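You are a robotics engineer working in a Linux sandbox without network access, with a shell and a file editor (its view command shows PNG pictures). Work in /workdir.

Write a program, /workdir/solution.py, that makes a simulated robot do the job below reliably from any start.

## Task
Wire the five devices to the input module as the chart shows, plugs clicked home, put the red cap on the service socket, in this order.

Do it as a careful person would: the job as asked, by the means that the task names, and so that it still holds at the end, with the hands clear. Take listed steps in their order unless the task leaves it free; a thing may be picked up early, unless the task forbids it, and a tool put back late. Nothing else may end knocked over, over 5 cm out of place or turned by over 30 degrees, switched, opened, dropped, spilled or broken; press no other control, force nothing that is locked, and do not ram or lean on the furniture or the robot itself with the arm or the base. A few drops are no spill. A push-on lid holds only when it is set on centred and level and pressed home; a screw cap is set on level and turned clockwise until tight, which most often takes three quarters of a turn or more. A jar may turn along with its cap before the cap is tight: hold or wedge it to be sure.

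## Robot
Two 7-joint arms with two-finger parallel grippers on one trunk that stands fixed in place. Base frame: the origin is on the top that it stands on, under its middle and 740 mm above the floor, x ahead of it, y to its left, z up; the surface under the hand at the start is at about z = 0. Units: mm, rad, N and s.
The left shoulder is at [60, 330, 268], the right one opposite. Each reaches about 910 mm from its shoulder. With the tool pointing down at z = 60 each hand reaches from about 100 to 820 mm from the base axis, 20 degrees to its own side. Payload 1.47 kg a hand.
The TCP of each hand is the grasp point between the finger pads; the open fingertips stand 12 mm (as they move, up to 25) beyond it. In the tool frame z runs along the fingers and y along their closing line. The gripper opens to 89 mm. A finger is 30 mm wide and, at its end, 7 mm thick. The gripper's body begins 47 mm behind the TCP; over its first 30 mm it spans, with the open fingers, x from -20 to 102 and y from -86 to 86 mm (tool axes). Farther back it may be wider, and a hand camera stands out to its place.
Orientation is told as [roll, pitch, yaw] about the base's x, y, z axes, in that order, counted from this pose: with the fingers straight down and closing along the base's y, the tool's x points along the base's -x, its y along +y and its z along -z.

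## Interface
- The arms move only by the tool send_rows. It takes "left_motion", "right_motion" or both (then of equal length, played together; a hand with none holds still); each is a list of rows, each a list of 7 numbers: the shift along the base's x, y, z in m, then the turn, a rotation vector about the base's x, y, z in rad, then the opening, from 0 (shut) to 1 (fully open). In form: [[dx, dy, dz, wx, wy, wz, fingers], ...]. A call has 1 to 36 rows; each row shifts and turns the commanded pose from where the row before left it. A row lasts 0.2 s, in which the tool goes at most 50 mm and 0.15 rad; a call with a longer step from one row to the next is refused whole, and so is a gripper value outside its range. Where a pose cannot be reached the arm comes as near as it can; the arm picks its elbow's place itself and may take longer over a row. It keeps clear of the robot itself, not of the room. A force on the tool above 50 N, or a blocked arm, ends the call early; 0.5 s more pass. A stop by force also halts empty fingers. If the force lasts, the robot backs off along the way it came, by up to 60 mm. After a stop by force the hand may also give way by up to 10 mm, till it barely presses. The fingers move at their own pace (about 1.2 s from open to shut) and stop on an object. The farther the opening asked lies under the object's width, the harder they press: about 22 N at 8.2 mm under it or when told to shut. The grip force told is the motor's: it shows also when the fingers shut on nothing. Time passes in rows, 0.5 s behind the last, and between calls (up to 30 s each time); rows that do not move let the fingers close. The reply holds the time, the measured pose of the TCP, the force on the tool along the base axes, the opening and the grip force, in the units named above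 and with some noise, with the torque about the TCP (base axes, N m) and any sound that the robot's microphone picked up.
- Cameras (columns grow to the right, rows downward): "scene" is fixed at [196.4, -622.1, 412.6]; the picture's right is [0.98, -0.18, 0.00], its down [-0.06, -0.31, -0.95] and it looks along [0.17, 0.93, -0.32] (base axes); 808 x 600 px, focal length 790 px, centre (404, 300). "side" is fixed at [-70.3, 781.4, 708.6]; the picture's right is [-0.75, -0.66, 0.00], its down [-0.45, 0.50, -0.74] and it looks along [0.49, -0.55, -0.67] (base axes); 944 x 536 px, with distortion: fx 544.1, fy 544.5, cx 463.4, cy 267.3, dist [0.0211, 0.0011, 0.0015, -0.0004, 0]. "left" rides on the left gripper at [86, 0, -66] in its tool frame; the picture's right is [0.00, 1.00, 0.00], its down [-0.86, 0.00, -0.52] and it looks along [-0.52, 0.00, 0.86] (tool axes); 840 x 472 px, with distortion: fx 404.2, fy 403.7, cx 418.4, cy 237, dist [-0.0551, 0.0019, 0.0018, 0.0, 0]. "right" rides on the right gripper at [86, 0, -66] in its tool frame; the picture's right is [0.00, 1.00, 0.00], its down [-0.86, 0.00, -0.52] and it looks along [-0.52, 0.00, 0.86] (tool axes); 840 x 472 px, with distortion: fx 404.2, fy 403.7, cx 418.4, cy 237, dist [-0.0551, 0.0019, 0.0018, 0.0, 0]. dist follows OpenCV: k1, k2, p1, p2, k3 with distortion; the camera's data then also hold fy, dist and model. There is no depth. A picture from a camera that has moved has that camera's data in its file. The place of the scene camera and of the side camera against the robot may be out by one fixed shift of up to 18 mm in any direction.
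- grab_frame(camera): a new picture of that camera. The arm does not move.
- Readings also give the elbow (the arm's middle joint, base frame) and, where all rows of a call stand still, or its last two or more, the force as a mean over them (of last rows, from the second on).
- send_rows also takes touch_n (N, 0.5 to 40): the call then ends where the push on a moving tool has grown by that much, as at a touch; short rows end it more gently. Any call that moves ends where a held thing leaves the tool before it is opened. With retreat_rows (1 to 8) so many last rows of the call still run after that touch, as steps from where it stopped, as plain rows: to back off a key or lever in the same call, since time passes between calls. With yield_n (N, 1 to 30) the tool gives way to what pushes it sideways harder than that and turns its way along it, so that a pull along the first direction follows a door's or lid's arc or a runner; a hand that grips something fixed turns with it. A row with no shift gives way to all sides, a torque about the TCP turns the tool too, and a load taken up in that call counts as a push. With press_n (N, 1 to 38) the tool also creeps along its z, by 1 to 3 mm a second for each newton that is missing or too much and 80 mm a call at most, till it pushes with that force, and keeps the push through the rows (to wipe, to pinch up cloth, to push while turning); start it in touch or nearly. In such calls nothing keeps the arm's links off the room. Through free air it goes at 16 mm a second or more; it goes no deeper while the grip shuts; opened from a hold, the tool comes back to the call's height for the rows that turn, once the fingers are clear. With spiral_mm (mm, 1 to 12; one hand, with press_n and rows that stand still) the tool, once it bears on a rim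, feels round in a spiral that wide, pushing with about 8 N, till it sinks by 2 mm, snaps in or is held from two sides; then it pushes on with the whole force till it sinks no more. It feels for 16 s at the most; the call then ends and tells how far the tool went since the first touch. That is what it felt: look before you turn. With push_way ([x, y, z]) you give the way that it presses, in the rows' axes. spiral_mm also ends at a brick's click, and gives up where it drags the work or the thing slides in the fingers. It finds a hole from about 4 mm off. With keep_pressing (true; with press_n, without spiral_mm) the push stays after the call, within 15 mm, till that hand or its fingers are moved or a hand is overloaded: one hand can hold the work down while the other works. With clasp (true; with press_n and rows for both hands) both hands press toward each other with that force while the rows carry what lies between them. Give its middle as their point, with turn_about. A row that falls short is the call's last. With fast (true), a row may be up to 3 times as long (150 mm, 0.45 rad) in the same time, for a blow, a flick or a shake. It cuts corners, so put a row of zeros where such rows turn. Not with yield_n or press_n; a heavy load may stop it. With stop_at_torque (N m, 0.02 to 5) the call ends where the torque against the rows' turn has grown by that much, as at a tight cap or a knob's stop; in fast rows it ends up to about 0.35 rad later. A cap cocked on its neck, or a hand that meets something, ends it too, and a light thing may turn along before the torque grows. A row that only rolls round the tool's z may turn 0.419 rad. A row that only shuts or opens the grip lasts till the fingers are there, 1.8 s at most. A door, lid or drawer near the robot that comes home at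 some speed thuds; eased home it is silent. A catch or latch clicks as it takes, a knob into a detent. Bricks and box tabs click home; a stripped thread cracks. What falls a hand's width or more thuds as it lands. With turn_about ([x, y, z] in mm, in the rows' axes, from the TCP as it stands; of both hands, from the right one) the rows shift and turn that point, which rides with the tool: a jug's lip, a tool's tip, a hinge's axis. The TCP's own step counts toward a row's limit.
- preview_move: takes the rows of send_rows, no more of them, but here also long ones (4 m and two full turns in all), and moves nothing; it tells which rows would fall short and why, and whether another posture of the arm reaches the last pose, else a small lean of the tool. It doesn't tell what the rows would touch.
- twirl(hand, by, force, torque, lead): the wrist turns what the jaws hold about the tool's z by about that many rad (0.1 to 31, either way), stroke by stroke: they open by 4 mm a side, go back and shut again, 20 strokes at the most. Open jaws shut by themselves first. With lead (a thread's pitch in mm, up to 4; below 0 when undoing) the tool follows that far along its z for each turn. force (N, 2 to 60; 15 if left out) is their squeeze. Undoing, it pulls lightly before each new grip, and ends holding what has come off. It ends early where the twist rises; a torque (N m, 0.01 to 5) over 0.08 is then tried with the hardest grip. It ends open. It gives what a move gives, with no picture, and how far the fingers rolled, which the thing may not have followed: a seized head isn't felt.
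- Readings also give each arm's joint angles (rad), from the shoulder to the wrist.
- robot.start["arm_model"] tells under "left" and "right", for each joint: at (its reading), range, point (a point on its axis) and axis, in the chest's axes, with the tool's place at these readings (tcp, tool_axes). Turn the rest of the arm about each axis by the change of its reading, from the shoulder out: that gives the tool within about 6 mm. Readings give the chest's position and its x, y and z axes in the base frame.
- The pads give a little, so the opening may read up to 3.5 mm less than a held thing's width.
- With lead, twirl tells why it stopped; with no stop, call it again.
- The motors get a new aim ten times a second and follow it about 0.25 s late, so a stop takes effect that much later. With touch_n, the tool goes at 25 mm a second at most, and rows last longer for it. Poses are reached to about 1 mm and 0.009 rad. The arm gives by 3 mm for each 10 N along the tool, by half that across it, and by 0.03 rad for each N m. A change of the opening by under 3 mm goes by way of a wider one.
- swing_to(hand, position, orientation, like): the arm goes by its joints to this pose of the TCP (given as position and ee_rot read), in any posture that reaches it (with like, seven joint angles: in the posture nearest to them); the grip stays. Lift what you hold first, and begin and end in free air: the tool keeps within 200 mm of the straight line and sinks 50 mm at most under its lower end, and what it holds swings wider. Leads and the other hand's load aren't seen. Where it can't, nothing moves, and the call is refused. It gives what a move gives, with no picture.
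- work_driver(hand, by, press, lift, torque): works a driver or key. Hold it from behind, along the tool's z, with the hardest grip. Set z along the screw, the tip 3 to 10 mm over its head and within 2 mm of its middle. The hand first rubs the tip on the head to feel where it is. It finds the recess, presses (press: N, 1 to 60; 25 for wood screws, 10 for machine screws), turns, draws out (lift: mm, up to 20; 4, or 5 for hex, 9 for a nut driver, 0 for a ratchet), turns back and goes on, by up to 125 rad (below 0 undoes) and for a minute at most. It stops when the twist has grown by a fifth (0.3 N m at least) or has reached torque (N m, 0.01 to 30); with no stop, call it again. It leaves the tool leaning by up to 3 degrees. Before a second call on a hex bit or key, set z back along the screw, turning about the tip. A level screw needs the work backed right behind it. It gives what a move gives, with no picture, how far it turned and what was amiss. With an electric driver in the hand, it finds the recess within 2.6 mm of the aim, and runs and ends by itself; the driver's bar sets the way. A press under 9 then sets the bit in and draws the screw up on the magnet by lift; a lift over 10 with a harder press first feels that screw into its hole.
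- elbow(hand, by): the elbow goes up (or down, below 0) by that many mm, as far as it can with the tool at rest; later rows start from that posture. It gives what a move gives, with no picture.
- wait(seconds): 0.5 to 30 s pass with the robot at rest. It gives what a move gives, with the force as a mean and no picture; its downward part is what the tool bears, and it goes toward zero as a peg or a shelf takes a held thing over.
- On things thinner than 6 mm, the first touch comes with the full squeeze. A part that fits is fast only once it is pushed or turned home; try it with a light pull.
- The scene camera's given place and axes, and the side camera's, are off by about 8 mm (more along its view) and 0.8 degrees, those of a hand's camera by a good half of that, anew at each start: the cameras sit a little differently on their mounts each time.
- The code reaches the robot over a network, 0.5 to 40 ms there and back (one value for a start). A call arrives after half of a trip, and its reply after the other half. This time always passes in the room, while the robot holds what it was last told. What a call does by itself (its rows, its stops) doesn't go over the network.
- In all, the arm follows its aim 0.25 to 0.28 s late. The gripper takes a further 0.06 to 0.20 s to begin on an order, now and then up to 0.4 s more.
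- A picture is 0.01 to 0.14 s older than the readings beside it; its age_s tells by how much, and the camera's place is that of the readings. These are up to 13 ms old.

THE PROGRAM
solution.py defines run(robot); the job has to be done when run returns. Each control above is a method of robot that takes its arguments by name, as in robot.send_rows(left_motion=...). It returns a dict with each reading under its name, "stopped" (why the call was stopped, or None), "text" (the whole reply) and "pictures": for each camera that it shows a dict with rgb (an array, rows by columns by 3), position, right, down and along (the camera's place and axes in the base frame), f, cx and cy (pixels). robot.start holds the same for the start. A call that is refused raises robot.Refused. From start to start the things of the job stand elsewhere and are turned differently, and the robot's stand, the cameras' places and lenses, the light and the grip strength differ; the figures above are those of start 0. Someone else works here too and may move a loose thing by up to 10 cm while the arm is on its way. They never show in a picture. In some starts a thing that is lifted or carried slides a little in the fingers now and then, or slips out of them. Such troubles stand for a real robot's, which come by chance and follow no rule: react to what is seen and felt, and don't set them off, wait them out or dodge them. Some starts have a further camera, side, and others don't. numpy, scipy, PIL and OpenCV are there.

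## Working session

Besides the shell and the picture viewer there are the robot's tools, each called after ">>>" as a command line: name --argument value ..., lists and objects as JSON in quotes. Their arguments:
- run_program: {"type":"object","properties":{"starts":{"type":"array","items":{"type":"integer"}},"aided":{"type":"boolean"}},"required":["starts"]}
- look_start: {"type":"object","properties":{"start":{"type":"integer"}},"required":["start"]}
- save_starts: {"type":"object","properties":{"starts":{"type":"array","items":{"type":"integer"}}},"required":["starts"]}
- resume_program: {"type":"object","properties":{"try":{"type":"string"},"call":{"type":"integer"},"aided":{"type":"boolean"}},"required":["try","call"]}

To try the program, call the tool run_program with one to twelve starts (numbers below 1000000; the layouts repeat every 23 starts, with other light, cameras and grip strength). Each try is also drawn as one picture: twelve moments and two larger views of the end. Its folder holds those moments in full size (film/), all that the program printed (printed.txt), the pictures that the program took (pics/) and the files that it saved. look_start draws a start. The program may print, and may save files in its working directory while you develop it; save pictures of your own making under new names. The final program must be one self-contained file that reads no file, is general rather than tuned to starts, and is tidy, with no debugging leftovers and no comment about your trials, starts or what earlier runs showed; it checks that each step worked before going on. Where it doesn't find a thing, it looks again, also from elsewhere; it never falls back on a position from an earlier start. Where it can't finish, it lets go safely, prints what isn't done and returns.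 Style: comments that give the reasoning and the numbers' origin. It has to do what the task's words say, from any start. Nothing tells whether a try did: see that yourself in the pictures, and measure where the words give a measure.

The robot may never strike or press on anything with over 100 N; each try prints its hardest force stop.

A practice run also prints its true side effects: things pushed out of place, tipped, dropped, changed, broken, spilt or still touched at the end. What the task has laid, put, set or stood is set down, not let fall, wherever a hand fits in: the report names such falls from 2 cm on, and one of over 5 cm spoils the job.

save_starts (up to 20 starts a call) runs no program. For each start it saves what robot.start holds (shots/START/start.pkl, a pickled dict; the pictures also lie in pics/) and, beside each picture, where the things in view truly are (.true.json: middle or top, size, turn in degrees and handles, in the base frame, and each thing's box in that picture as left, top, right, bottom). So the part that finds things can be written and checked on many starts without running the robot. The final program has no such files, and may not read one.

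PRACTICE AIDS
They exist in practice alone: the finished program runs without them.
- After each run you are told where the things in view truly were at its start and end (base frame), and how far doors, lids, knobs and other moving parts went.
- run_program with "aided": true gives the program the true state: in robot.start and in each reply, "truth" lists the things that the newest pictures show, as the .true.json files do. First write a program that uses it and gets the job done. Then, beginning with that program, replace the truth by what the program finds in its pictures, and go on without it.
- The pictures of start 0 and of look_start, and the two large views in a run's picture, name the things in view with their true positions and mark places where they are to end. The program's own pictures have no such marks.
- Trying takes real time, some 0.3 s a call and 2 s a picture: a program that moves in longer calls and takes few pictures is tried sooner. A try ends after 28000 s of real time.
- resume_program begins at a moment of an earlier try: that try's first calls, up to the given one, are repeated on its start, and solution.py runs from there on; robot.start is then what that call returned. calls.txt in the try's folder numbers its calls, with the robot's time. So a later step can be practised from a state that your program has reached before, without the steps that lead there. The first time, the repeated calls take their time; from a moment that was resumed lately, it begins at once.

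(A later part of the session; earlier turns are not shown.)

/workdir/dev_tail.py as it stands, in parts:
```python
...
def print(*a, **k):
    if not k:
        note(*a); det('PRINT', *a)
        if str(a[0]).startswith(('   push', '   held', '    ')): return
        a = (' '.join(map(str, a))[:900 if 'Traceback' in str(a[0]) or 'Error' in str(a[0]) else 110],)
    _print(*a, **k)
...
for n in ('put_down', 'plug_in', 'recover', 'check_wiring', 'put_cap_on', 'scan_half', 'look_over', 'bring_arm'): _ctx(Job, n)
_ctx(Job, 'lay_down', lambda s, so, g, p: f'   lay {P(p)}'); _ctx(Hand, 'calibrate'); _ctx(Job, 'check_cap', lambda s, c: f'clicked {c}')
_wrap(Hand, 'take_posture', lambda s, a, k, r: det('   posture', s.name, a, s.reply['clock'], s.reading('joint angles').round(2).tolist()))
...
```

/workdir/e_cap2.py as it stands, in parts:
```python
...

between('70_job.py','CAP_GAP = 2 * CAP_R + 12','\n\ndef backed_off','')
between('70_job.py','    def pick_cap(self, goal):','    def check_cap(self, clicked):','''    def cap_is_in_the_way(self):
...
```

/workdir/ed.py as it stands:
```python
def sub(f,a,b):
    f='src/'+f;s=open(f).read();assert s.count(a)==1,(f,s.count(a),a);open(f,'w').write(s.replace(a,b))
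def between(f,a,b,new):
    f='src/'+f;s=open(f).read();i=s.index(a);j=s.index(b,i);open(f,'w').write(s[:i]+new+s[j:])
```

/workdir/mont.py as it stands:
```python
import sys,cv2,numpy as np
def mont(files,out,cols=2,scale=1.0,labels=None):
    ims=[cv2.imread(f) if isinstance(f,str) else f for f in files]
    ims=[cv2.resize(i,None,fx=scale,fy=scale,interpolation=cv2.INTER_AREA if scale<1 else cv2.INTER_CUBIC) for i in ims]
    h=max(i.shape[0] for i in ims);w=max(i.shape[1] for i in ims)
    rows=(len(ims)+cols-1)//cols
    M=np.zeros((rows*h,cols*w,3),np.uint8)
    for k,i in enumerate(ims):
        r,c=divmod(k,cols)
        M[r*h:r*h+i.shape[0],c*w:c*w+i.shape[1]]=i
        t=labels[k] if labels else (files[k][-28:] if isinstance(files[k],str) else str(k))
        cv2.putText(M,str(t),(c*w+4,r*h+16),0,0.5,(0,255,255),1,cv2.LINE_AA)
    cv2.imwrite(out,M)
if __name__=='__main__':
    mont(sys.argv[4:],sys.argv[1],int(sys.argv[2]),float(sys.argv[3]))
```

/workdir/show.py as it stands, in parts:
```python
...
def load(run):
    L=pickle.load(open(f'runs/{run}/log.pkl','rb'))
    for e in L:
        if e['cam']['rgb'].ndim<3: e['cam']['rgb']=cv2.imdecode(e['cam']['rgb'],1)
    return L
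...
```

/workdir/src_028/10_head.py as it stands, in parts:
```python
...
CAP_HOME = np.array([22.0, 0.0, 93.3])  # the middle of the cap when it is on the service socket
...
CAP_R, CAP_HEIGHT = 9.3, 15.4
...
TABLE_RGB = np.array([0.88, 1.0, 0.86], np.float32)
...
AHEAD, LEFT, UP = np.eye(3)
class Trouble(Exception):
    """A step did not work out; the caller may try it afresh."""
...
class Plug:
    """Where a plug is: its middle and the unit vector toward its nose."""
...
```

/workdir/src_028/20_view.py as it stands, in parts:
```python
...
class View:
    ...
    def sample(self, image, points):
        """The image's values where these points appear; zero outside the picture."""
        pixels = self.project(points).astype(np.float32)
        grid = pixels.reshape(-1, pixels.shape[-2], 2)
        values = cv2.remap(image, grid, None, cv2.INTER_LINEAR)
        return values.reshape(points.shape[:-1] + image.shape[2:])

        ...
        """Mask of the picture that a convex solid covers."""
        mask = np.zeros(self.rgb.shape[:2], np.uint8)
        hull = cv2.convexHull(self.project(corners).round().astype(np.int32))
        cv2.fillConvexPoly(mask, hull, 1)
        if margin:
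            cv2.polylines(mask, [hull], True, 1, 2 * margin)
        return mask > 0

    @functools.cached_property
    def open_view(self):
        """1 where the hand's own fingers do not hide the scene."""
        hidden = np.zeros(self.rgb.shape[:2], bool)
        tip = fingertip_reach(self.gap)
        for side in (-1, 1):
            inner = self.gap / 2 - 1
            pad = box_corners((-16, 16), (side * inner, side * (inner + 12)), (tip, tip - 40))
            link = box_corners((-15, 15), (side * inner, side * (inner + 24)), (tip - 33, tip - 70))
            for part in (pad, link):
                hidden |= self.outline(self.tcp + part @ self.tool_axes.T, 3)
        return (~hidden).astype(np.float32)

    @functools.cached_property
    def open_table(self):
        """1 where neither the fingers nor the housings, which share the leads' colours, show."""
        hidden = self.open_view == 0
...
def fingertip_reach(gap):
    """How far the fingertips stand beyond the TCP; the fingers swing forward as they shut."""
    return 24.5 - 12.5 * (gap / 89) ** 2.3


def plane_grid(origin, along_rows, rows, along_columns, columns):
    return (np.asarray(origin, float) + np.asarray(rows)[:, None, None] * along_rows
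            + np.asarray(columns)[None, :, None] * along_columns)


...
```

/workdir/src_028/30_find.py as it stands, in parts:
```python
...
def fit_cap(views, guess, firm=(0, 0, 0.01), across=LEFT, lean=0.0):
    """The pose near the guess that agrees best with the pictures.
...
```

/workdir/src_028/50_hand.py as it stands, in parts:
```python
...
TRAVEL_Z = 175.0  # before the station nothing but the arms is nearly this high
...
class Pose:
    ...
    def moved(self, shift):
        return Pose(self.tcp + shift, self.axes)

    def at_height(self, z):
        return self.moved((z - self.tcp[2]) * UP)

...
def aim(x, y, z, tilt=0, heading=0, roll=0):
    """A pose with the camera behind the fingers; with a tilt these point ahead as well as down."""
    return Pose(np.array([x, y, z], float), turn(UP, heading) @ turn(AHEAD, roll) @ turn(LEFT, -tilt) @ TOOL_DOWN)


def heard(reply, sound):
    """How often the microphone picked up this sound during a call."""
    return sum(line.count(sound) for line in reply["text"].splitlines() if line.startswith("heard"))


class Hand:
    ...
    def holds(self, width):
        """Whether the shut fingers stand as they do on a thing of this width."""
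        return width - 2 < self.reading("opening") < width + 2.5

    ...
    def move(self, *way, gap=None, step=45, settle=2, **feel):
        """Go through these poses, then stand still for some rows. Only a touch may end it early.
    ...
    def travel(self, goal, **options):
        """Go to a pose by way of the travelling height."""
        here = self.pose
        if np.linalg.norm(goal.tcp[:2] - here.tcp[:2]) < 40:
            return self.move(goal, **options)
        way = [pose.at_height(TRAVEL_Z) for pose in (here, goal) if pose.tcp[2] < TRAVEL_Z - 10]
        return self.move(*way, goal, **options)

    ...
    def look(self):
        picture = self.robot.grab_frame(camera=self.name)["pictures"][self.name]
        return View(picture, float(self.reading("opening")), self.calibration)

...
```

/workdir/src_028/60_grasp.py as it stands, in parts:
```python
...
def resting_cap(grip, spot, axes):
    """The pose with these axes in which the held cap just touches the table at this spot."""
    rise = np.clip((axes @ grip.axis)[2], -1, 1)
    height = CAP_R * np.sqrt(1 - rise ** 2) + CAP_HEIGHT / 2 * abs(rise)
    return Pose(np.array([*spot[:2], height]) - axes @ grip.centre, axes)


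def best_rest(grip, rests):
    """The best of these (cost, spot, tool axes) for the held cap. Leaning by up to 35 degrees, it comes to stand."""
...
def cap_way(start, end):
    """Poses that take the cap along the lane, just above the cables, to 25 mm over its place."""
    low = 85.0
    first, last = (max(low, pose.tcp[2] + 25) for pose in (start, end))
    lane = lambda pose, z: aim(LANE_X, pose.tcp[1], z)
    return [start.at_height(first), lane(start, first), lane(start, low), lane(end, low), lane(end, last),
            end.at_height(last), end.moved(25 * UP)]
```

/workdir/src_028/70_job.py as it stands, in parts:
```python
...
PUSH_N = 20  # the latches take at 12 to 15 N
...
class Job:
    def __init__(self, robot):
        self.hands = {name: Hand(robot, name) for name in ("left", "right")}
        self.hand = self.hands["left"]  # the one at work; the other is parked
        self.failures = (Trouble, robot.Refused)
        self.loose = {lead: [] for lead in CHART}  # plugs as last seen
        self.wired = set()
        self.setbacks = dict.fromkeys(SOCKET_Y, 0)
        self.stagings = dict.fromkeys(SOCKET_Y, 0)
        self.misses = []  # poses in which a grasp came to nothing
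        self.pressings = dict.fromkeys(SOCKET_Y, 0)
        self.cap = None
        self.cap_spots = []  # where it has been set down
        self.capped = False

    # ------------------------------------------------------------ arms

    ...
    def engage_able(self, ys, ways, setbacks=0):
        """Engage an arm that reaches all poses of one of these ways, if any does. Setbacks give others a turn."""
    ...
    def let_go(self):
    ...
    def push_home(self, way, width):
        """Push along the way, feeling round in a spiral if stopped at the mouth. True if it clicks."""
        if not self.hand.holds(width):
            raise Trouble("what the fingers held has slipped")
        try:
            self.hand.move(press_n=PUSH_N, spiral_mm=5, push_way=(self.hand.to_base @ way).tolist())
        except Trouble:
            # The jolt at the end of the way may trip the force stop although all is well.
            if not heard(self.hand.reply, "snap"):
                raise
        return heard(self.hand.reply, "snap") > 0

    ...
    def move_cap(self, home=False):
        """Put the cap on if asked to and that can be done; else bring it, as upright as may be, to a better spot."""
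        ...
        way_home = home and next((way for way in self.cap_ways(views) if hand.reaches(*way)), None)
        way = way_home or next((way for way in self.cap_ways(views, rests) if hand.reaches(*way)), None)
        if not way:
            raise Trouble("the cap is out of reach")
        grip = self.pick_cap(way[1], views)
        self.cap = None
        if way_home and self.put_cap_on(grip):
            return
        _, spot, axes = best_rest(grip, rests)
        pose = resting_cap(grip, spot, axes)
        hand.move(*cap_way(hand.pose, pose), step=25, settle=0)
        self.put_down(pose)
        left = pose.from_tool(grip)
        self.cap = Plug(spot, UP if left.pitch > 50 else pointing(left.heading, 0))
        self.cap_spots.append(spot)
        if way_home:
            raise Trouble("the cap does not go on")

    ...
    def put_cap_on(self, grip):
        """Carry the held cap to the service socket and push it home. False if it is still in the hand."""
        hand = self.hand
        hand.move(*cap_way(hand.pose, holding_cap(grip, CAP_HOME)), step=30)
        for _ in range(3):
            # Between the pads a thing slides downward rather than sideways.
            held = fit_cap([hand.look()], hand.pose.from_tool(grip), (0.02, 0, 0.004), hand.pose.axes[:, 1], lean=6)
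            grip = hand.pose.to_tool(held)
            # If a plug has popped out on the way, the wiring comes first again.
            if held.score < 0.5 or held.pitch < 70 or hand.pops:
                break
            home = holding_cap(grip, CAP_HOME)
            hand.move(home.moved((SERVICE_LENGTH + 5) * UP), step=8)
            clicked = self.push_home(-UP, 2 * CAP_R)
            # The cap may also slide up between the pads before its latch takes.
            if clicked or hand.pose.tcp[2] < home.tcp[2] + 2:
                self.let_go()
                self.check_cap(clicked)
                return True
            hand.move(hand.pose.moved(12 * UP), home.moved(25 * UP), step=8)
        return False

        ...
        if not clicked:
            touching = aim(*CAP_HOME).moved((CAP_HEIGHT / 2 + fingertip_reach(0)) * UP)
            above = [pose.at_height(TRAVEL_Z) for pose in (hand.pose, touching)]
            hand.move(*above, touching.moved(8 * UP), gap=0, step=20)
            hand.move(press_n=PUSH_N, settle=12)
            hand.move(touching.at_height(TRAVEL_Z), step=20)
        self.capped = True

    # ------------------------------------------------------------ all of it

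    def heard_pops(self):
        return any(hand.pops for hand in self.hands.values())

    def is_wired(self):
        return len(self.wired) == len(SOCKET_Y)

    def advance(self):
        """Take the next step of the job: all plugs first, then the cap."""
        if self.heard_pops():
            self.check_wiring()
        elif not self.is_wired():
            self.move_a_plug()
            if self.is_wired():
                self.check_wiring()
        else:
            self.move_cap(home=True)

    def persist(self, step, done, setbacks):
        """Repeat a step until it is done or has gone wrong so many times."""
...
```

View /workdir/v/a.png

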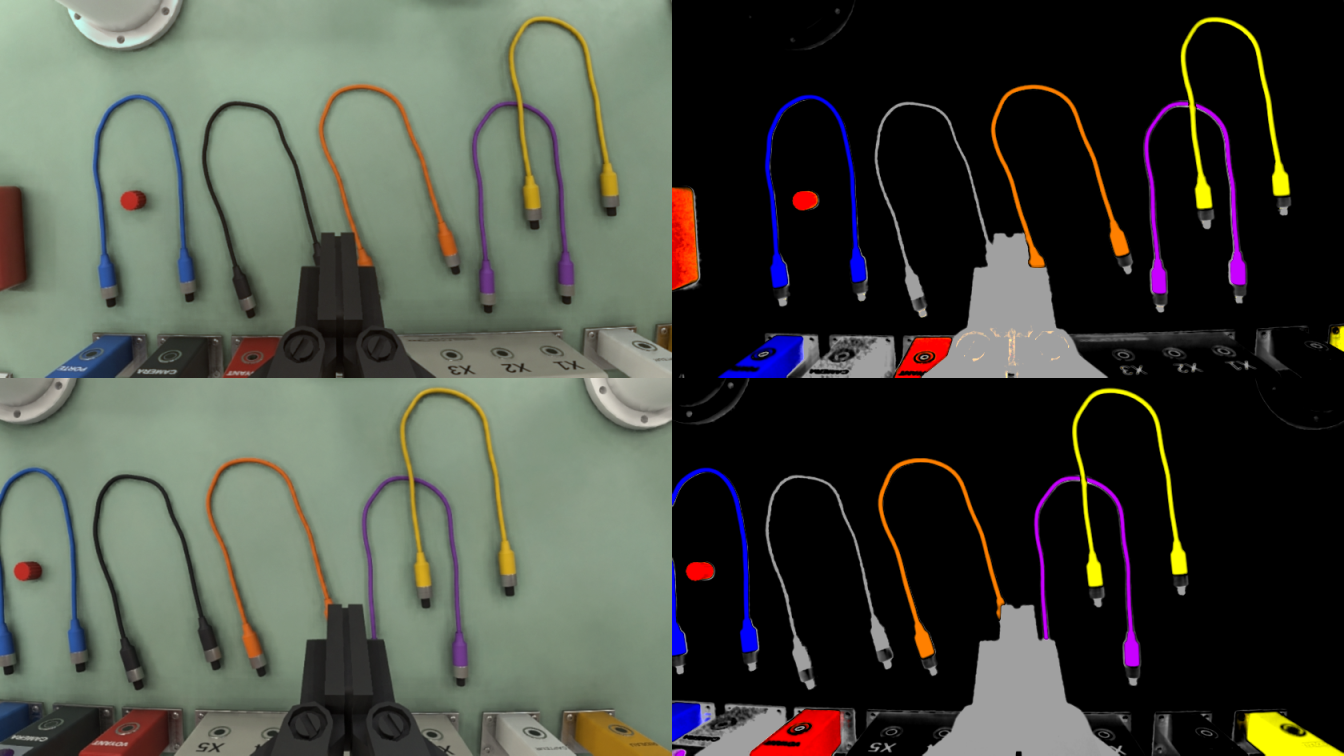

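```bash
cd /workdir && grep -h "out of reach" runs/0[12]*/detail.txt | cut -c1-330 | tail -8; echo; grep -c "out of reach" runs/02[3-8]*/detail.txt | grep -v ":0"; echo; grep -h "^clicked" runs/02[0-8]*/sum.txt | sort | uniq -c; grep -h -A3 ">> check_cap" runs/02[3-8]*/detail.txt | grep fit_cap | awk '{print}' | sed 's/.*moved//' | tr -d '[]' | awk '{print $3}' | sort -n | sed -n '1p;2p;$p' | tr '\n' ' '; echo; for s in 023_start14 028_start52 024_start37; do grep -A12 ">> put_cap_on" runs/$s/detail.txt | cut -c1-260; done 2>/dev/null
```

```text
   l 533.8 [-186.9   61.8  117.1] e [  -0.1   -0.1 -212.2] f [0.3 0.  0.1] o 13.0  ["left hand out of reach, approached as far as the arm can: row 1 (row 1: the arm would meet the robot's body; short by 42.0 mm and 0.0 rad)"]
   l 365.7 [-78.9 167.4 274.5] e [  21.2 -112.   -54.9] f [ 0.4  1.2 -0.4] o 26.3  ['left hand out of reach, approached as far as the arm can: row 8 (row 8: joint 1, 7 at its end (1 is at the shoulder); short by 42.0 mm and 0.017 rad)']
   l 739.5 [-233.   240.4  138.5] e [-134.1 -138.9 -191.2] f [-0.4  0.9 -0.6] o 13.5  ["left hand out of reach, approached as far as the arm can: row 2 (row 2: the arm would meet the robot's body; short by 38.0 mm and 0.0 rad)"]
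   r 549.4 [-38.2  52.5 130.3] e [  60.6  682.  -199.7] f [-0.4 -0.4  0.1] o 25.1  ['right hand out of reach, approached as far as the arm can: row 1 (row 1: the arm is stretched; short by 46.0 mm and 0.0 rad)']
   r 550.3 [-38.1  50.3 149.3] e [   0.1   -2.2 -180.7] f [-0.6 -0.5  0. ] o 25.1  ['right hand out of reach, approached as far as the arm can: row 1 (row 1: the arm is stretched; short by 20.0 mm and 0.0 rad)']
   l 642.5 [-78.7 165.9 277. ] e [  21.3 -113.4  -52.8] f [ 0.2  0.4 -0.6] o 88.7  ['left hand out of reach, approached as far as the arm can: row 8 (row 8: joint 1, 7 at its end (1 is at the shoulder); short by 43.0 mm and 0.017 rad)']
   l 309.7 [-77.7 169.5 277.3] e [  20.6 -110.9  -52.7] f [ 0.1 -0.5  0.7] o 88.8  ['left hand out of reach, approached as far as the arm can: row 8 (row 8: joint 1, 7 at its end (1 is at the shoulder); short by 43.0 mm and 0.017 rad)']
   l 315.9 [-18.5 -99.5  64.4] e  f [-1.5  1.   1.2] o 15.3 {'press_n': 20, 'spiral_mm': 5} ["left hand out of reach, approached as far as the arm can: row 2 (row 2: the arm can't take that pose from this posture; short by 0.0 mm and 0.0 rad)", 'the left tool went since the first touch: [15.0, -0.4, -0.9]', 'heard: snap', 'stopp

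runs/024_start30/detail.txt:1
runs/024_start40/detail.txt:2
runs/027_start39/detail.txt:1
runs/028_start52/detail.txt:1
runs/028_start54/detail.txt:1

      1 clicked False
     41 clicked True
-0.6 -0.6 0.2 
>> put_cap_on 
   r 465.0 [ 20.6  -0.3 138.4] e [-1.2 -0.3 -1.4] f [-0.2  0.   0.1] o 18.7  
   pic 66 put_cap_on
   fit_cap 1 [ 20.8  -0.  117. ] 90 0.88 moved [0.  0.1 0.1]
   r 466.6 [ 21.4   0.1 129. ] e [-0.6  0.3 -0.7] f [ 0.7 -0.2  0.4] o 18.7  
   r 473.1 [ 21.7  -0.6 113.6] e  f [ 0.7 -1.2  0.9] o 18.7 {'press_n': 20, 'spiral_mm': 5} ['the right tool went since the first touch: [-0.9, -1.0, -1.1]', 'heard: snap', 'stopped in row 2 (right hand): it sank and bears again, or is held from two sides']
   r 474.0 [ 21.7  -0.6 113.5] e  f [ 0.6 -0.2 -0.3] o 29.1  
   r 475.4 [ 11.6  -0.9 178.7] e [ 0.6 -0.1  0.2] f [-0.2  0.   0.1] o 29.1  
   r 477.1 [ 10.9  -1.  178.6] e  f [-0.2  1.  -0.4] o 88.3  
>> check_cap clicked True
   r 478.7 [-19.9  -0.4 139.6] e [ 0.1 -0.4 -0.4] f [-1.4  0.3  0.4] o 60.3  
   pic 67 check_cap
   fit_cap 1 [22.  -0.2 93.3] 90 0.95 moved [ 0.  -0.2  0. ]
>> put_cap_on 
   r 479.0 [ 22.9  -1.  136.8] e [ 0.4 -1.  -1.2] f [ 0.4 -0.5  0.3] o 18.6  
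   pic 66 put_cap_on
   fit_cap 1 [ 23.8   0.5 115.3] 86 0.86 moved [ 1.3  1.6 -1.7]
   r 481.2 [ 22.8  -2.  129.6] e [ 0.3 -0.5 -0.2] f [ 0.  -0.3 -1. ] o 18.6  
   r 484.8 [ 22.9  -1.3 113.2] e  f [ 0.  -0.6  1.1] o 18.6 {'press_n': 20, 'spiral_mm': 5} ['the right tool went since the first touch: [-0.6, -0.3, -1.7]', 'heard: snap', 'stopped in row 2 (right hand): it sank and bears again, or is held from two sides']
   r 485.9 [ 22.9  -1.3 113.1] e  f [-0.4 -0.1 -0.3] o 28.4  
   r 487.3 [ 16.7  -2.4 178.8] e [ 1.7 -0.9  0.8] f [-0.6 -0.5 -0.3] o 28.4  
>> check_cap clicked True
   r 488.8 [-20.2   1.4 140.2] e [-0.2  1.4  0.2] f [0.5 0.2 0.3] o 60.5  
   pic 67 check_cap
   fit_cap 1 [22.  -0.2 93.1] 90 0.96 moved [ 0.  -0.2 -0.2]
   r 492.7 [-101.4 -581.2  326.2] e [-1.4 -0.1 -3.6] f [ 0.2  0.2 -1.1] o 60.5  
```

```bash
cd /workdir && python3 - <<'E'
import pickle, numpy as np
np.set_printoptions(precision=1,suppress=True,linewidth=200)
s=pickle.load(open('shots/0/start.pkl','rb'))
m=s['arm_model']['left']
print(type(m), m.keys() if isinstance(m,dict) else len(m))
print(m)
E
grep -h "stretched" runs/*/detail.txt | cut -c1-200; grep -l "stretched" runs/*/detail.txt; for s in runs/0[12]*; do if grep -q "^cal left.* \(19[89]\|20[01]\)\.[0-9]* " $s/detail.txt 2>/dev/null; then echo $s $(grep -h " cap \|cap left" $s/sum.txt | cut -c1-60 | tr '\n' '|'); fi; done | tail -8
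```

```text
<class 'dict'> dict_keys(['at', 'range', 'point', 'axis', 'slides', 'tcp', 'tool_axes'])
{'at': [-1.102, -0.42848, 0.44419, 2.11604, 0.18151, 1.4193, 2.42007], 'range': [[-3.05433, 3.05433], [-2.02458, 2.05949], [-3.05433, 3.05433], [-0.05236, 3.15905], [-3.05433, 3.05433], [-1.65806, 3.10669], [-3.05433, 3.05433]], 'point': [[60.0, 330.0, 0.0], [60.0, 330.0, 0.0], [5.0, 221.4, 266.6], [44.6, 249.7, 286.3], [316.8, 470.3, 309.9], [316.8, 470.3, 309.9], [373.9, 520.5, 212.9]], 'axis': [[0.0, 0.0, -1.0], [-0.8921, 0.4518, 0.0], [0.1877, 0.3706, -0.9096], [-0.6289, 0.7567, 0.1785], [-0.7424, -0.6527, 0.1511], [-0.6602, 0.7511, 0.0], [0.0001, 0.0, 1.0]], 'slides': [False, False, False, False, False, False, False], 'tcp': [373.8, 520.5, 63.1], 'tool_axes': [[-1.0, 0.0004, 0.0001], [0.0004, 1.0, 0.0], [-0.0001, 0.0, -1.0]]}
   r 549.4 [-38.2  52.5 130.3] e [  60.6  682.  -199.7] f [-0.4 -0.4  0.1] o 25.1  ['right hand out of reach, approached as far as the arm can: row 1 (row 1: the arm is stretched; short by 46.0 mm and
   r 550.3 [-38.1  50.3 149.3] e [   0.1   -2.2 -180.7] f [-0.6 -0.5  0. ] o 25.1  ['right hand out of reach, approached as far as the arm can: row 1 (row 1: the arm is stretched; short by 20.0 mm and
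runs/024_start40/detail.txt
runs/018_start14 All ten plugs are home and the cap is on.|
runs/024_start37 457s #65 ri cap (-94,-425,8 h0 p90 s0.89) t-0 h-75 cost 2.3|All ten plugs are home and the cap is on.|
```

```bash
cd /workdir && cat ed.py | head -20; cat > e3.py <<'E'
from ed import *
sub('20_view.py', '''    @functools.cached_property
    def colours(self):
        """For each colour, how much each pixel looks like it, from 0 to 1."""
        red, green, blue = self.rgb[::4, ::4].reshape(-1, 3).T
        table = (green > 1.02 * red) & (green > 1.05 * blue) & (green > 50)
        if table.sum() < 200:
            raise Trouble("the table is not in the picture")
        balanced = self.rgb * (TABLE_RGB / np.float32([np.median(c[table]) for c in (red, green, blue)]))
''', '''    def table_colour(self):
        """The green table as this camera renders it, which may be anything up to tan."""
        bench = plane_grid((0, 0, 0), AHEAD, np.arange(-250.0, -8, 4), LEFT, np.arange(-450.0, 400, 4))
        seen = self.sample(self.open_view, bench) > 0.99
        if seen.sum() < 100:
            raise Trouble("the table is not in the picture")
        # Most of what shows before the sockets is table; that first guess picks out its pixels.
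        pixels = self.rgb[::4, ::4].reshape(-1, 3)
        red, green, blue = (pixels * TABLE_RGB / (np.median(self.sample(self.rgb, bench)[seen], 0) + 1)).T
        return np.median(pixels[(green > 1.04 * red) & (green > 1.05 * blue) & (green > 0.37)], 0)

    @functools.cached_property
    def colours(self):
        """For each colour, how much each pixel looks like it, from 0 to 1."""
        balanced = self.rgb * (TABLE_RGB / np.float32(self.table_colour()))
''')
sub('70_job.py', '''        self.cap_spots = []  # where it has been set down
''', '''        self.cap_spots = []  # where it has been set down
        self.cap_offered = False  # whether it may have been left on the service socket
        self.cap_pressed = False
''')
sub('70_job.py', '''            # The jolt at the end of the way may trip the force stop although all is well.
            if not heard(self.hand.reply, "snap"):
                raise
''', '''            # The jolt at the end of the way may trip the force stop although all is well.
            if not heard(self.hand.reply, "snap") and not self.hand.holds(width):
                raise
''')
between('70_job.py', '            clicked = self.push_home(-UP, 2 * CAP_R)\n', '    # ------------------------------------------------------------ all of it', '''            self.cap_offered = True
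            self.cap_pressed = self.push_home(-UP, 2 * CAP_R)
            # The cap may also slide up between the pads before its latch takes.
            if self.cap_pressed or hand.pose.tcp[2] < home.tcp[2] + 2:
                self.let_go()
                return True
            hand.move(hand.pose.moved(12 * UP), home.moved(25 * UP), step=8)
        return False

    def check_cap(self):
        """See whether the cap is on. Unless it has clicked and sits low, press it with the shut fingertips."""
        looking = aim(-20, 0, 140, 20)
        touching = aim(*CAP_HOME).moved((CAP_HEIGHT / 2 + fingertip_reach(0)) * UP)
        above = [pose.at_height(TRAVEL_Z) for pose in (looking, touching)]
        if not self.engage_able((CAP_HOME[1],), [[looking, *above, touching]]):
            raise Trouble("the service socket is out of reach")
        hand = self.hand
        hand.travel(looking, gap=60)
        cap = fit_cap([hand.look()], Plug(CAP_HOME + 2 * UP, UP), (0.1, 0, 0))
        *aside, high = cap.centre - CAP_HOME
        if cap.score < 0.5 or np.hypot(*aside) > 4:
            self.cap_offered = False
            raise Trouble("the cap is not on the service socket")
        self.capped = self.cap_pressed and high < 2
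        if not self.capped:
            hand.move(*above, touching.moved((high + 8) * UP), gap=0, step=20)
            hand.move(press_n=PUSH_N, settle=12)
            hand.move(above[1], step=20)
            pressed_before, self.cap_pressed = self.cap_pressed, True
            if pressed_before:
                raise Trouble("the cap was not all the way on")

''')
sub('70_job.py', '''        else:
            self.move_cap(home=True)
''', '''        elif self.cap_offered:
            self.check_cap()
        else:
            self.move_cap(home=True)
''')
sub('70_job.py', '''        _, spot, axes = best_rest(grip, rests)
        pose = resting_cap(grip, spot, axes)
        hand.move(*cap_way(hand.pose, pose), step=25, settle=0)
''', '''        self.cap_offered = False
        _, spot, axes = best_rest(grip, rests)
        pose = resting_cap(grip, spot, axes)
        hand.move(*cap_way(hand.pose, pose), step=25, settle=0)
''')
E
python3 e3.py; sed -i "s/_ctx(Job, 'check_cap', lambda s, c: f'clicked {c}')/_ctx(Job, 'check_cap', lambda s: f'clicked {s.cap_pressed}')/" dev_tail.py; ./build.sh; python3 chk.py; grep -n "def check_cap" -B22 -A28 src/70_job.py | sed -n 1,30p
```

```text
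def sub(f,a,b):
    f='src/'+f;s=open(f).read();assert s.count(a)==1,(f,s.count(a),a);open(f,'w').write(s.replace(a,b))
def between(f,a,b,new):
    f='src/'+f;s=open(f).read();i=s.index(a);j=s.index(b,i);open(f,'w').write(s[:i]+new+s[j:])
undefined set()
unused set()
attr? set()
long [] 1950
562-    def put_cap_on(self, grip):
563-        """Carry the held cap to the service socket and push it home. False if it is still in the hand."""
564-        hand = self.hand
565-        hand.move(*cap_way(hand.pose, holding_cap(grip, CAP_HOME)), step=30)
566-        for _ in range(3):
567-            # Between the pads a thing slides downward rather than sideways.
568-            held = fit_cap([hand.look()], hand.pose.from_tool(grip), (0.02, 0, 0.004), hand.pose.axes[:, 1], lean=6)
569-            grip = hand.pose.to_tool(held)
570-            # If a plug has popped out on the way, the wiring comes first again.
571-            if held.score < 0.5 or held.pitch < 70 or hand.pops:
572-                break
573-            home = holding_cap(grip, CAP_HOME)
574-            hand.move(home.moved((SERVICE_LENGTH + 5) * UP), step=8)
575-            self.cap_offered = True
576-            self.cap_pressed = self.push_home(-UP, 2 * CAP_R)
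577-            # The cap may also slide up between the pads before its latch takes.
578-            if self.cap_pressed or hand.pose.tcp[2] < home.tcp[2] + 2:
579-                self.let_go()
580-                return True
581-            hand.move(hand.pose.moved(12 * UP), home.moved(25 * UP), step=8)
582-        return False
583-
584:    def check_cap(self):
585-        """See whether the cap is on. Unless it has clicked and sits low, press it with the shut fingertips."""
586-        looking = aim(-20, 0, 140, 20)
587-        touching = aim(*CAP_HOME).moved((CAP_HEIGHT / 2 + fingertip_reach(0)) * UP)
588-        above = [pose.at_height(TRAVEL_Z) for pose in (looking, touching)]
589-        if not self.engage_able((CAP_HOME[1],), [[looking, *above, touching]]):
590-            raise Trouble("the service socket is out of reach")
591-        hand = self.hand
```

>>> run_program --starts '[104,106,1010,1062,1019,1057]' --aided true

```text
start 104: the program ran to its end; ended at 621 s after 359 calls; force stops 0; side effects: none; picture: runs/035_start104/film.png
truly, at the start (base frame, mm): yellow lead middle [165.0, 124.0, 5.0]; yellow plug middle [274.0, 184.0, 8.0], turned -82.0 degrees; yellow plug middle [287.0, 97.0, 8.0], turned -82.0 degrees; orange lead middle [237.0, -70.0, 3.0]; orange plug middle [334.0, 8.0, 8.0], turned -72.0 degrees; orange plug middle [361.0, -76.0, 8.0], turned -72.0 degrees; purple lead middle [256.0, 85.0, 3.0]; purple plug middle [369.0, 138.0, 8.0], turned -86.0 degrees; purple plug middle [376.0, 50.0, 8.0], turned -85.0 degrees; black lead middle [255.0, -197.0, 3.0]; black plug middle [355.0, -123.0, 8.0], turned -74.0 degrees; black plug middle [379.0, -207.0, 8.0], turned -74.0 degrees; blue lead middle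 [248.0, -320.0, 3.0]; blue plug middle [361.0, -267.0, 8.0], turned -86.0 degrees; blue plug middle [368.0, -355.0, 8.0], turned -86.0 degrees; service socket middle [452.0, 0.0, 90.0], turned -90.0 degrees
truly, at the end (base frame, mm): yellow lead middle [305.0, 194.0, 24.0]; yellow plug middle [412.0, 290.0, 46.0], turned -90.0 degrees; yellow plug middle [412.0, 100.0, 45.0], turned -90.0 degrees; orange lead middle [313.0, -71.0, 26.0]; orange plug middle [412.0, 50.0, 46.0], turned -89.0 degrees; orange plug middle [412.0, -190.0, 45.0], turned -90.0 degrees; purple lead middle [307.0, 100.0, 24.0]; purple plug middle [412.0, 200.0, 45.0], turned -90.0 degrees; purple plug middle [412.0, 0.0, 45.0], turned -90.0 degrees; black lead middle [310.0, -160.0, 24.0]; black plug middle [412.0, -50.0, 46.0], turned -89.0 degrees; black plug middle [412.0, -270.0, 46.0], turned -90.0 degrees; blue lead middle [315.0, -226.0, 28.0]; blue plug middle [412.0, -100.0, 46.0], turned -89.0 degrees; blue plug middle [412.0, -350.0, 46.0], turned -90.0 degrees; service socket middle [452.0, 0.0, 90.0], turned -90.0 degrees
All ten plugs are home and the cap is on.
cpu 137 MB 314 min 18

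start 106: the program ran to its end; ended at 548 s after 303 calls; force stops 0; side effects: none; picture: runs/035_start106/film.png
truly, at the start (base frame, mm): yellow lead middle [208.0, 507.0, 3.0]; yellow plug middle [332.0, 489.0, 8.0], turned -119.0 degrees; yellow plug middle [289.0, 412.0, 8.0], turned -119.0 degrees; orange lead middle [216.0, 191.0, 3.0]; orange plug middle [340.0, 208.0, 8.0], turned -103.0 degrees; orange plug middle [320.0, 122.0, 8.0], turned -103.0 degrees; purple lead middle [246.0, 349.0, 3.0]; purple plug middle [369.0, 373.0, 8.0], turned -100.0 degrees; purple plug middle [353.0, 286.0, 8.0], turned -100.0 degrees; black lead middle [193.0, 59.0, 3.0]; black plug middle [318.0, 71.0, 8.0], turned -105.0 degrees; black plug middle [295.0, -14.0, 8.0], turned -105.0 degrees; blue lead middle [212.0, -50.0, 3.0]; blue plug middle [335.0, -75.0, 8.0], turned -122.0 degrees; blue plug middle [288.0, -150.0, 8.0], turned -122.0 degrees; service socket middle [452.0, 200.0, 90.0], turned -90.0 degrees
truly, at the end (base frame, mm): yellow lead middle [305.0, 395.0, 25.0]; yellow plug middle [412.0, 491.0, 46.0], turned -90.0 degrees; yellow plug middle [412.0, 300.0, 46.0], turned -90.0 degrees; orange lead middle [313.0, 130.0, 27.0]; orange plug middle [412.0, 250.0, 46.0], turned -90.0 degrees; orange plug middle [412.0, 10.0, 46.0], turned -90.0 degrees; purple lead middle [306.0, 299.0, 27.0]; purple plug middle [412.0, 400.0, 46.0], turned -89.0 degrees; purple plug middle [412.0, 200.0, 45.0], turned -91.0 degrees; black lead middle [310.0, 41.0, 23.0]; black plug middle [412.0, 150.0, 46.0], turned -90.0 degrees; black plug middle [412.0, -70.0, 45.0], turned -90.0 degrees; blue lead middle [315.0, -26.0, 29.0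]; blue plug middle [412.0, 100.0, 45.0], turned -90.0 degrees; blue plug middle [412.0, -150.0, 45.0], turned -90.0 degrees; service socket middle [452.0, 200.0, 90.0], turned -90.0 degrees
Setback: stopped in row 7 (right hand): the held thing left the tool; the commanded pose is now the measured o
All ten plugs are home and the cap is on.
cpu 114 MB 311 min 15

start 1010: the program ran to its end; ended at 542 s after 313 calls; force stops 0; side effects: none; picture: runs/035_start1010/film.png
truly, at the start (base frame, mm): yellow lead middle [238.0, 280.0, 3.0]; yellow plug middle [362.0, 295.0, 8.0], turned -104.0 degrees; yellow plug middle [340.0, 209.0, 8.0], turned -104.0 degrees; orange lead middle [249.0, -25.0, 3.0]; orange plug middle [366.0, 22.0, 8.0], turned -89.0 degrees; orange plug middle [366.0, -67.0, 8.0], turned -88.0 degrees; purple lead middle [248.0, -7.0, 4.0]; purple plug middle [355.0, 63.0, 8.0], turned -78.0 degrees; purple plug middle [369.0, -25.0, 8.0], turned -78.0 degrees; black lead middle [205.0, -166.0, 3.0]; black plug middle [323.0, -124.0, 8.0], turned -91.0 degrees; black plug middle [321.0, -212.0, 8.0], turned -91.0 degrees; blue lead middle [253.0, -380.0, 3.0]; blue plug middle [337.0, -289.0, 8.0], turned -63.0 degrees; blue plug middle [377.0, -367.0, 8.0], turned -63.0 degrees; service socket middle [452.0, 0.0, 90.0], turned -90.0 degrees
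truly, at the end (base frame, mm): yellow lead middle [305.0, 194.0, 23.0]; yellow plug middle [413.0, 290.0, 45.0], turned -90.0 degrees; yellow plug middle [412.0, 100.0, 45.0], turned -91.0 degrees; orange lead middle [313.0, -69.0, 25.0]; orange plug middle [412.0, 50.0, 45.0], turned -90.0 degrees; orange plug middle [412.0, -190.0, 45.0], turned -90.0 degrees; purple lead middle [305.0, 100.0, 27.0]; purple plug middle [413.0, 200.0, 45.0], turned -90.0 degrees; purple plug middle [412.0, 0.0, 45.0], turned -90.0 degrees; black lead middle [310.0, -159.0, 22.0]; black plug middle [412.0, -50.0, 45.0], turned -90.0 degrees; black plug middle [412.0, -270.0, 45.0], turned -90.0 degrees; blue lead middle [315.0, -226.0, 28.0]; blue plug middle [412.0, -100.0, 45.0], turned -90.0 degrees; blue plug middle [412.0, -350.0, 46.0], turned -90.0 degrees; service socket middle [452.0, 0.0, 90.0], turned -90.0 degrees
All ten plugs are home and the cap is on.
cpu 122 MB 315 min 15

start 1062: the program ran to its end; ended at 555 s after 317 calls; force stops 0; side effects: none; picture: runs/035_start1062/film.png
truly, at the start (base frame, mm): yellow lead middle [259.0, 285.0, 3.0]; yellow plug middle [373.0, 335.0, 8.0], turned -87.0 degrees; yellow plug middle [378.0, 247.0, 8.0], turned -87.0 degrees; orange lead middle [225.0, -5.0, 4.0]; orange plug middle [346.0, 19.0, 8.0], turned -99.0 degrees; orange plug middle [334.0, -70.0, 8.0], turned -100.0 degrees; purple lead middle [254.0, 29.0, 3.0]; purple plug middle [371.0, 71.0, 8.0], turned -91.0 degrees; purple plug middle [371.0, -18.0, 8.0], turned -92.0 degrees; black lead middle [198.0, -119.0, 3.0]; black plug middle [323.0, -116.0, 8.0], turned -109.0 degrees; black plug middle [294.0, -199.0,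 8.0], turned -109.0 degrees; blue lead middle [241.0, -307.0, 3.0]; blue plug middle [359.0, -268.0, 8.0], turned -92.0 degrees; blue plug middle [356.0, -356.0, 8.0], turned -92.0 degrees; service socket middle [452.0, 0.0, 90.0], turned -90.0 degrees
truly, at the end (base frame, mm): yellow lead middle [305.0, 194.0, 25.0]; yellow plug middle [412.0, 290.0, 46.0], turned -89.0 degrees; yellow plug middle [412.0, 100.0, 46.0], turned -91.0 degrees; orange lead middle [312.0, -69.0, 28.0]; orange plug middle [412.0, 50.0, 46.0], turned -90.0 degrees; orange plug middle [412.0, -190.0, 45.0], turned -91.0 degrees; purple lead middle [307.0, 101.0, 25.0]; purple plug middle [412.0, 200.0, 46.0], turned -90.0 degrees; purple plug middle [412.0, 0.0, 46.0], turned -91.0 degrees; black lead middle [310.0, -160.0, 25.0]; black plug middle [412.0, -51.0, 46.0], turned -89.0 degrees; black plug middle [412.0, -270.0, 46.0], turned -90.0 degrees; blue lead middle [314.0, -226.0, 30.0]; blue plug middle [412.0, -100.0, 46.0], turned -90.0 degrees; blue plug middle [412.0, -350.0, 46.0], turned -90.0 degrees; service socket middle [452.0, 0.0, 90.0], turned -90.0 degrees
All ten plugs are home and the cap is on.
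cpu 120 MB 312 min 16

start 1019: the program ran to its end; ended at 770 s after 449 calls; force stops 0; side effects: none; picture: runs/035_start1019/film.png
truly, at the start (base frame, mm): yellow lead middle [193.0, 214.0, 4.0]; yellow plug middle [294.0, 287.0, 8.0], turned -74.0 degrees; yellow plug middle [317.0, 203.0, 8.0], turned -75.0 degrees; orange lead middle [205.0, -25.0, 3.0]; orange plug middle [326.0, 7.0, 8.0], turned -96.0 degrees; orange plug middle [317.0, -81.0, 8.0], turned -96.0 degrees; purple lead middle [231.0, 142.0, 4.0]; purple plug middle [355.0, 148.0, 8.0], turned -108.0 degrees; purple plug middle [328.0, 64.0, 8.0], turned -109.0 degrees; black lead middle [206.0, -187.0, 3.0]; black plug middle [320.0, -137.0, 8.0], turned -87.0 degrees; black plug middle [325.0, -224.0, 8.0], turned -87.0 degrees; blue lead middle [228.0, -316.0, 3.0]; blue plug middle [346.0, -277.0, 8.0], turned -93.0 degrees; blue plug middle [342.0, -365.0, 8.0], turned -93.0 degrees; service socket middle [452.0, 0.0, 90.0], turned -90.0 degrees
truly, at the end (base frame, mm): yellow lead middle [305.0, 196.0, 24.0]; yellow plug middle [412.0, 290.0, 45.0], turned -91.0 degrees; yellow plug middle [412.0, 100.0, 46.0], turned -91.0 degrees; orange lead middle [313.0, -70.0, 26.0]; orange plug middle [412.0, 49.0, 46.0], turned -89.0 degrees; orange plug middle [412.0, -190.0, 46.0], turned -90.0 degrees; purple lead middle [311.0, 105.0, 26.0]; purple plug middle [412.0, 200.0, 46.0], turned -91.0 degrees; purple plug middle [412.0, 1.0, 45.0], turned -92.0 degrees; black lead middle [310.0, -159.0, 24.0]; black plug middle [412.0, -50.0, 46.0], turned -90.0 degrees; black plug middle [412.0, -270.0, 46.0], turned -91.0 degrees; blue lead middle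 [314.0, -227.0, 31.0]; blue plug middle [412.0, -100.0, 46.0], turned -89.0 degrees; blue plug middle [412.0, -350.0, 46.0], turned -90.0 degrees; service socket middle [452.0, 0.0, 90.0], turned -90.0 degrees
Setback: the fingers missed the yellow cable.
All ten plugs are home and the cap is on.
cpu 166 MB 310 min 21

start 1057: the program ran to its end; ended at 551 s after 317 calls; force stops 0; side effects: none; picture: runs/035_start1057/film.png
truly, at the start (base frame, mm): yellow lead middle [232.0, 305.0, 3.0]; yellow plug middle [317.0, 398.0, 8.0], turned -63.0 degrees; yellow plug middle [356.0, 319.0, 8.0], turned -63.0 degrees; orange lead middle [248.0, 63.0, 4.0]; orange plug middle [365.0, 108.0, 8.0], turned -90.0 degrees; orange plug middle [365.0, 20.0, 8.0], turned -90.0 degrees; purple lead middle [220.0, 90.0, 3.0]; purple plug middle [329.0, 152.0, 8.0], turned -81.0 degrees; purple plug middle [343.0, 65.0, 8.0], turned -81.0 degrees; black lead middle [238.0, -70.0, 3.0]; black plug middle [352.0, -17.0, 8.0], turned -86.0 degrees; black plug middle [358.0, -105.0, 8.0], turned -86.0 degrees; blue lead middle [204.0, -202.0, 3.0]; blue plug middle [317.0, -147.0, 8.0], turned -85.0 degrees; blue plug middle [325.0, -235.0, 8.0], turned -85.0 degrees; service socket middle [452.0, 100.0, 90.0], turned -90.0 degrees
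truly, at the end (base frame, mm): yellow lead middle [305.0, 294.0, 23.0]; yellow plug middle [413.0, 390.0, 45.0], turned -90.0 degrees; yellow plug middle [412.0, 200.0, 45.0], turned -91.0 degrees; orange lead middle [313.0, 30.0, 27.0]; orange plug middle [412.0, 150.0, 45.0], turned -90.0 degrees; orange plug middle [412.0, -90.0, 46.0], turned -90.0 degrees; purple lead middle [306.0, 202.0, 25.0]; purple plug middle [412.0, 300.0, 45.0], turned -90.0 degrees; purple plug middle [412.0, 100.0, 46.0], turned -91.0 degrees; black lead middle [311.0, -66.0, 25.0]; black plug middle [412.0, 50.0, 45.0], turned -90.0 degrees; black plug middle [412.0, -171.0, 46.0], turned -89.0 degrees; blue lead middle [316.0, -126.0, 26.0]; blue plug middle [412.0, 0.0, 46.0], turned -90.0 degrees; blue plug middle [412.0, -250.0, 45.0], turned -90.0 degrees; service socket middle [452.0, 100.0, 90.0], turned -90.0 degrees
All ten plugs are home and the cap is on.
cpu 124 MB 309 min 16
```

```bash
cd /workdir; cat runs/035_start106/sum.txt | tail -8 | cut -c1-200; grep -n -A40 ">> pick_cap" runs/035_start106/detail.txt | cut -c1-300 | tail -48; echo; cat runs/035_start1019/sum.txt | cut -c1-160
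```

```text
330s #46 ri blue X5 (-95,-275,8 h-32 p-1 s0.98)  
Setback: stopped in row 7 (right hand): the held thing left the tool; the commanded pose is now the measured one.
362s #51 ri blue PORTE (-142,-349,8 h-32 p-2 s0.98)  
396s #55 ri blue X5 (-80,-265,8 h3 p-2 s0.98)  
432s #59 ri black CAMERA (-128,-220,7 h-45 p-1 s0.93)  blu7
495s #69 ri cap (-94,-425,8 h0 p90 s0.86) t-0 h-75 cost 2.5
clicked True
All ten plugs are home and the cap is on.
454:>> pick_cap 495s #69 ri cap (-94,-425,8 h0 p90 s0.86) t-0 h-75 cost 2.5
455-   r 501.9 [ -95.1 -423.1   80.9] e [-1.3  1.9 -0.4] f [-0.1  0.6  0.1] o 30.8  ['head pan, tilt: [0.267, 1.079]']
456-   pic 69 pick_cap
457-   fit_cap 3 [ -93.9 -425.1    9.3] 90 0.89 moved [-0.1 -0.1  0.9]
458-   r 504.5 [ -94.5 -425.    46.7] e [-0.6  0.1  0.4] f [ 0.6 -1.   0.5] o 30.8 {'touch_n': 4} ['head pan, tilt: [0.267, 1.079]']
459-   r 507.0 [ -94.2 -424.8   29.2] e [-0.3  0.3 -0.1] f [ 0.4 -0.3 -0.6] o 30.8 {'touch_n': 4} ['head pan, tilt: [0.267, 1.079]']
460-   r 508.1 [ -94.3 -424.8   29.1] e  f [-0.3 -0.2  0.5] o 18.8  ['head pan, tilt: [0.267, 1.079]']
461->> put_cap_on 
462-   r 516.7 [ 21.3   1.3 138.3] e [-0.3  1.3  0.2] f [ 0.1  0.3 -0.5] o 18.8  ['head pan, tilt: [0.267, 1.079]']
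463-   pic 70 put_cap_on
464-   fit_cap 1 [ 21.7   2.8 117.6] 73 0.8 moved [-0.   1.6 -0.8]
465-   r 518.5 [ 27.9  -2.7 128.5] e [ 0.3 -1.1  0.3] f [-0.8  0.4 -0.5] o 18.8  ['head pan, tilt: [0.267, 1.079]']
466-   r 529.0 [ 26.3  -2.  113.3] e  f [ 0.3 -0.3  1.4] o 18.8 {'press_n': 20, 'spiral_mm': 5} ['the right tool went since the first touch: [-1.6, -0.3, -2.3]', 'head pan, tilt: [0.267, 1.079]', 'heard: snap', 'stopped in row 2 (right hand): it sank and bears again, or is held from two sides']
467-   r 530.5 [ 26.3  -2.1 113.2] e  f [-1.6  0.2  0.5] o 28.5  ['head pan, tilt: [0.267, 1.079]']
468-   r 532.6 [ 25.   -6.4 177.5] e [-1.1 -3.1  0.7] f [ 0.3 -0.1 -0.1] o 28.5  ['head pan, tilt: [0.267, 1.079]']
469-   r 534.2 [ 25.1  -6.4 177.5] e  f [ 0.7  1.  -0.1] o 88.6  ['head pan, tilt: [0.267, 1.079]']
470->> check_cap clicked True
471-   r 537.6 [ -95.7 -578.   329.2] e [ 3.9  3.4 -0.2] f [ 0.8  0.5 -0.7] o 88.6  ['head pan, tilt: [0.267, 1.079]']
472-   posture left ('inward',) 543.9 [0.9, -0.98, -0.63, 2.31, -0.51, 1.7, -2.7]
473-   l 546.3 [-20.9  -1.9 141.6] e [-0.9 -1.9  1.6] f [ 0.   0.4 -1.3] o 60.2  ['head pan, tilt: [0.267, 1.079]']
474-   pic 71 check_cap
475-   fit_cap 1 [22.  -0.1 93.1] 90 0.95 moved [ 0.  -0.1 -2.2]
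476-   l 548.4 [-99.2 180.3 331.5] e [0.6 0.  1.9] f [-0.4 -0.5 -0.3] o 60.2  ['head pan, tilt: [0.267, 1.079]']
477-PRINT All ten plugs are home and the cap is on.
478-PRINT cpu 114 MB 311 min 15

stock 10 [('yel', 204, {'pur': 136}), ('pur', 148, {'yel': 90})] (-179,-319,9 h0 p90 s0.96)
72s #18 ro cap (-179,-319,9 h0 p90 s0.99) t-12 h-0 cost 0.6
   cap left (-20,-425,8 h0 p90 s0.00) t-0 h0
103s #21 ro blue PORTE (-87,-365,8 h-3 p-3 s1.00)  
144s #25 ri orange VOYANT (-113,-81,8 h-6 p-2 s0.98)  
179s #29 ri black X4 (-109,-137,8 h3 p-4 s0.94)  ora83
216s #33 ri orange X2 (-68,23,8 h43 p-2 s0.98)  
254s #37 ri purple X3 (-102,63,8 h-18 p-3 s0.99)  
289s #41 li yellow X1 (-111,192,8 h40 p-2 s0.98)  pur56
   DRAW worth 8.4 -> (-111,192,8 h40 p-2 s0.98) the fingers missed the yellow cable
Setback: the fingers missed the yellow cable.
311s #43 li yellow RIDEAU (-135,287,7 h20 p-0 s0.98)  
352s #49 ri blue X5 (-78,-271,8 h5 p-2 s0.99)  
386s #53 ri black CAMERA (-94,-227,8 h-33 p-3 s0.92)  blu43
417s #57 li yellow X1 (-100,175,8 h34 p-1 s0.97)  pur48
   DRAW worth 15.5 -> (-145,279,8 h34 p-1 s0.97) 
458s #61 li yellow X1 (-110,193,9 h11 p-5 s0.96)  pur26
   DRAW worth 17.5 -> (-186,243,9 h11 p-5 s0.96) 
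510s #65 li yellow X1 (-107,165,9 h-16 p-3 s0.97)  pur26
   DRAW worth 19.7 -> (-133,253,9 h-16 p-3 s0.97) 
550s #69 li yellow X1 (-118,194,9 h-10 p-4 s0.96)  pur24
   DRAW worth 17.5 -> (-183,252,9 h-10 p-4 s0.96) 
603s #73 li purple CAPTEUR (-148,200,10 h-21 p-8 s0.99)  
648s #77 li yellow X1 (-210,200,8 h-65 p-2 s0.99)  
   cost 2.0 gap 25.0 (-6,0,18 h180 p-10 s0.00)
   lay (-80,100,8 h0 p0 s0.00)
681s #80 li yellow X1 (-80,99,8 h-17 p-3 s0.98)  
731s #90 ri cap (-17,-424,8 h0 p90 s0.99) t-0 h15 cost 0.3
clicked True
All ten plugs are home and the cap is on.
```

```bash
cd /workdir && grep -h -A3 ">> put_cap_on" runs/0{23,24,27,28,35}*/detail.txt | grep fit_cap | sed 's/.*\] \([0-9]*\) \([0-9.]*\) moved.*/\1/' | sort -n | tr '\n' ' '; python3 - <<'E'
import pickle, cv2, numpy as np
from mont import mont
ims=[]
for r,k in (('035_start106',70),('035_start104',None),('035_start1010',None)):
    L=pickle.load(open(f'runs/{r}/log.pkl','rb'))
    k=k or [i for i,e in enumerate(L) if e['tag']=='put_cap_on'][0]
    ims.append(cv2.imdecode(L[k]['cam']['rgb'],1)[240:420,330:510,::-1].copy())
ims.append(cv2.imread('runs/029_start106/pics/312_right.png')[240:420,330:510].copy())
mont(ims,'v/a.png',4,2.0,labels=['106 aided','104','1010','106 unaided'])
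E
```

```text
73 83 83 85 86 86 86 86 87 87 87 87 88 88 88 88 88 89 89 89 89 89 89 89 89 89 90 90 90 90 90 90 90 90 90 90 90 90 90 90 
```

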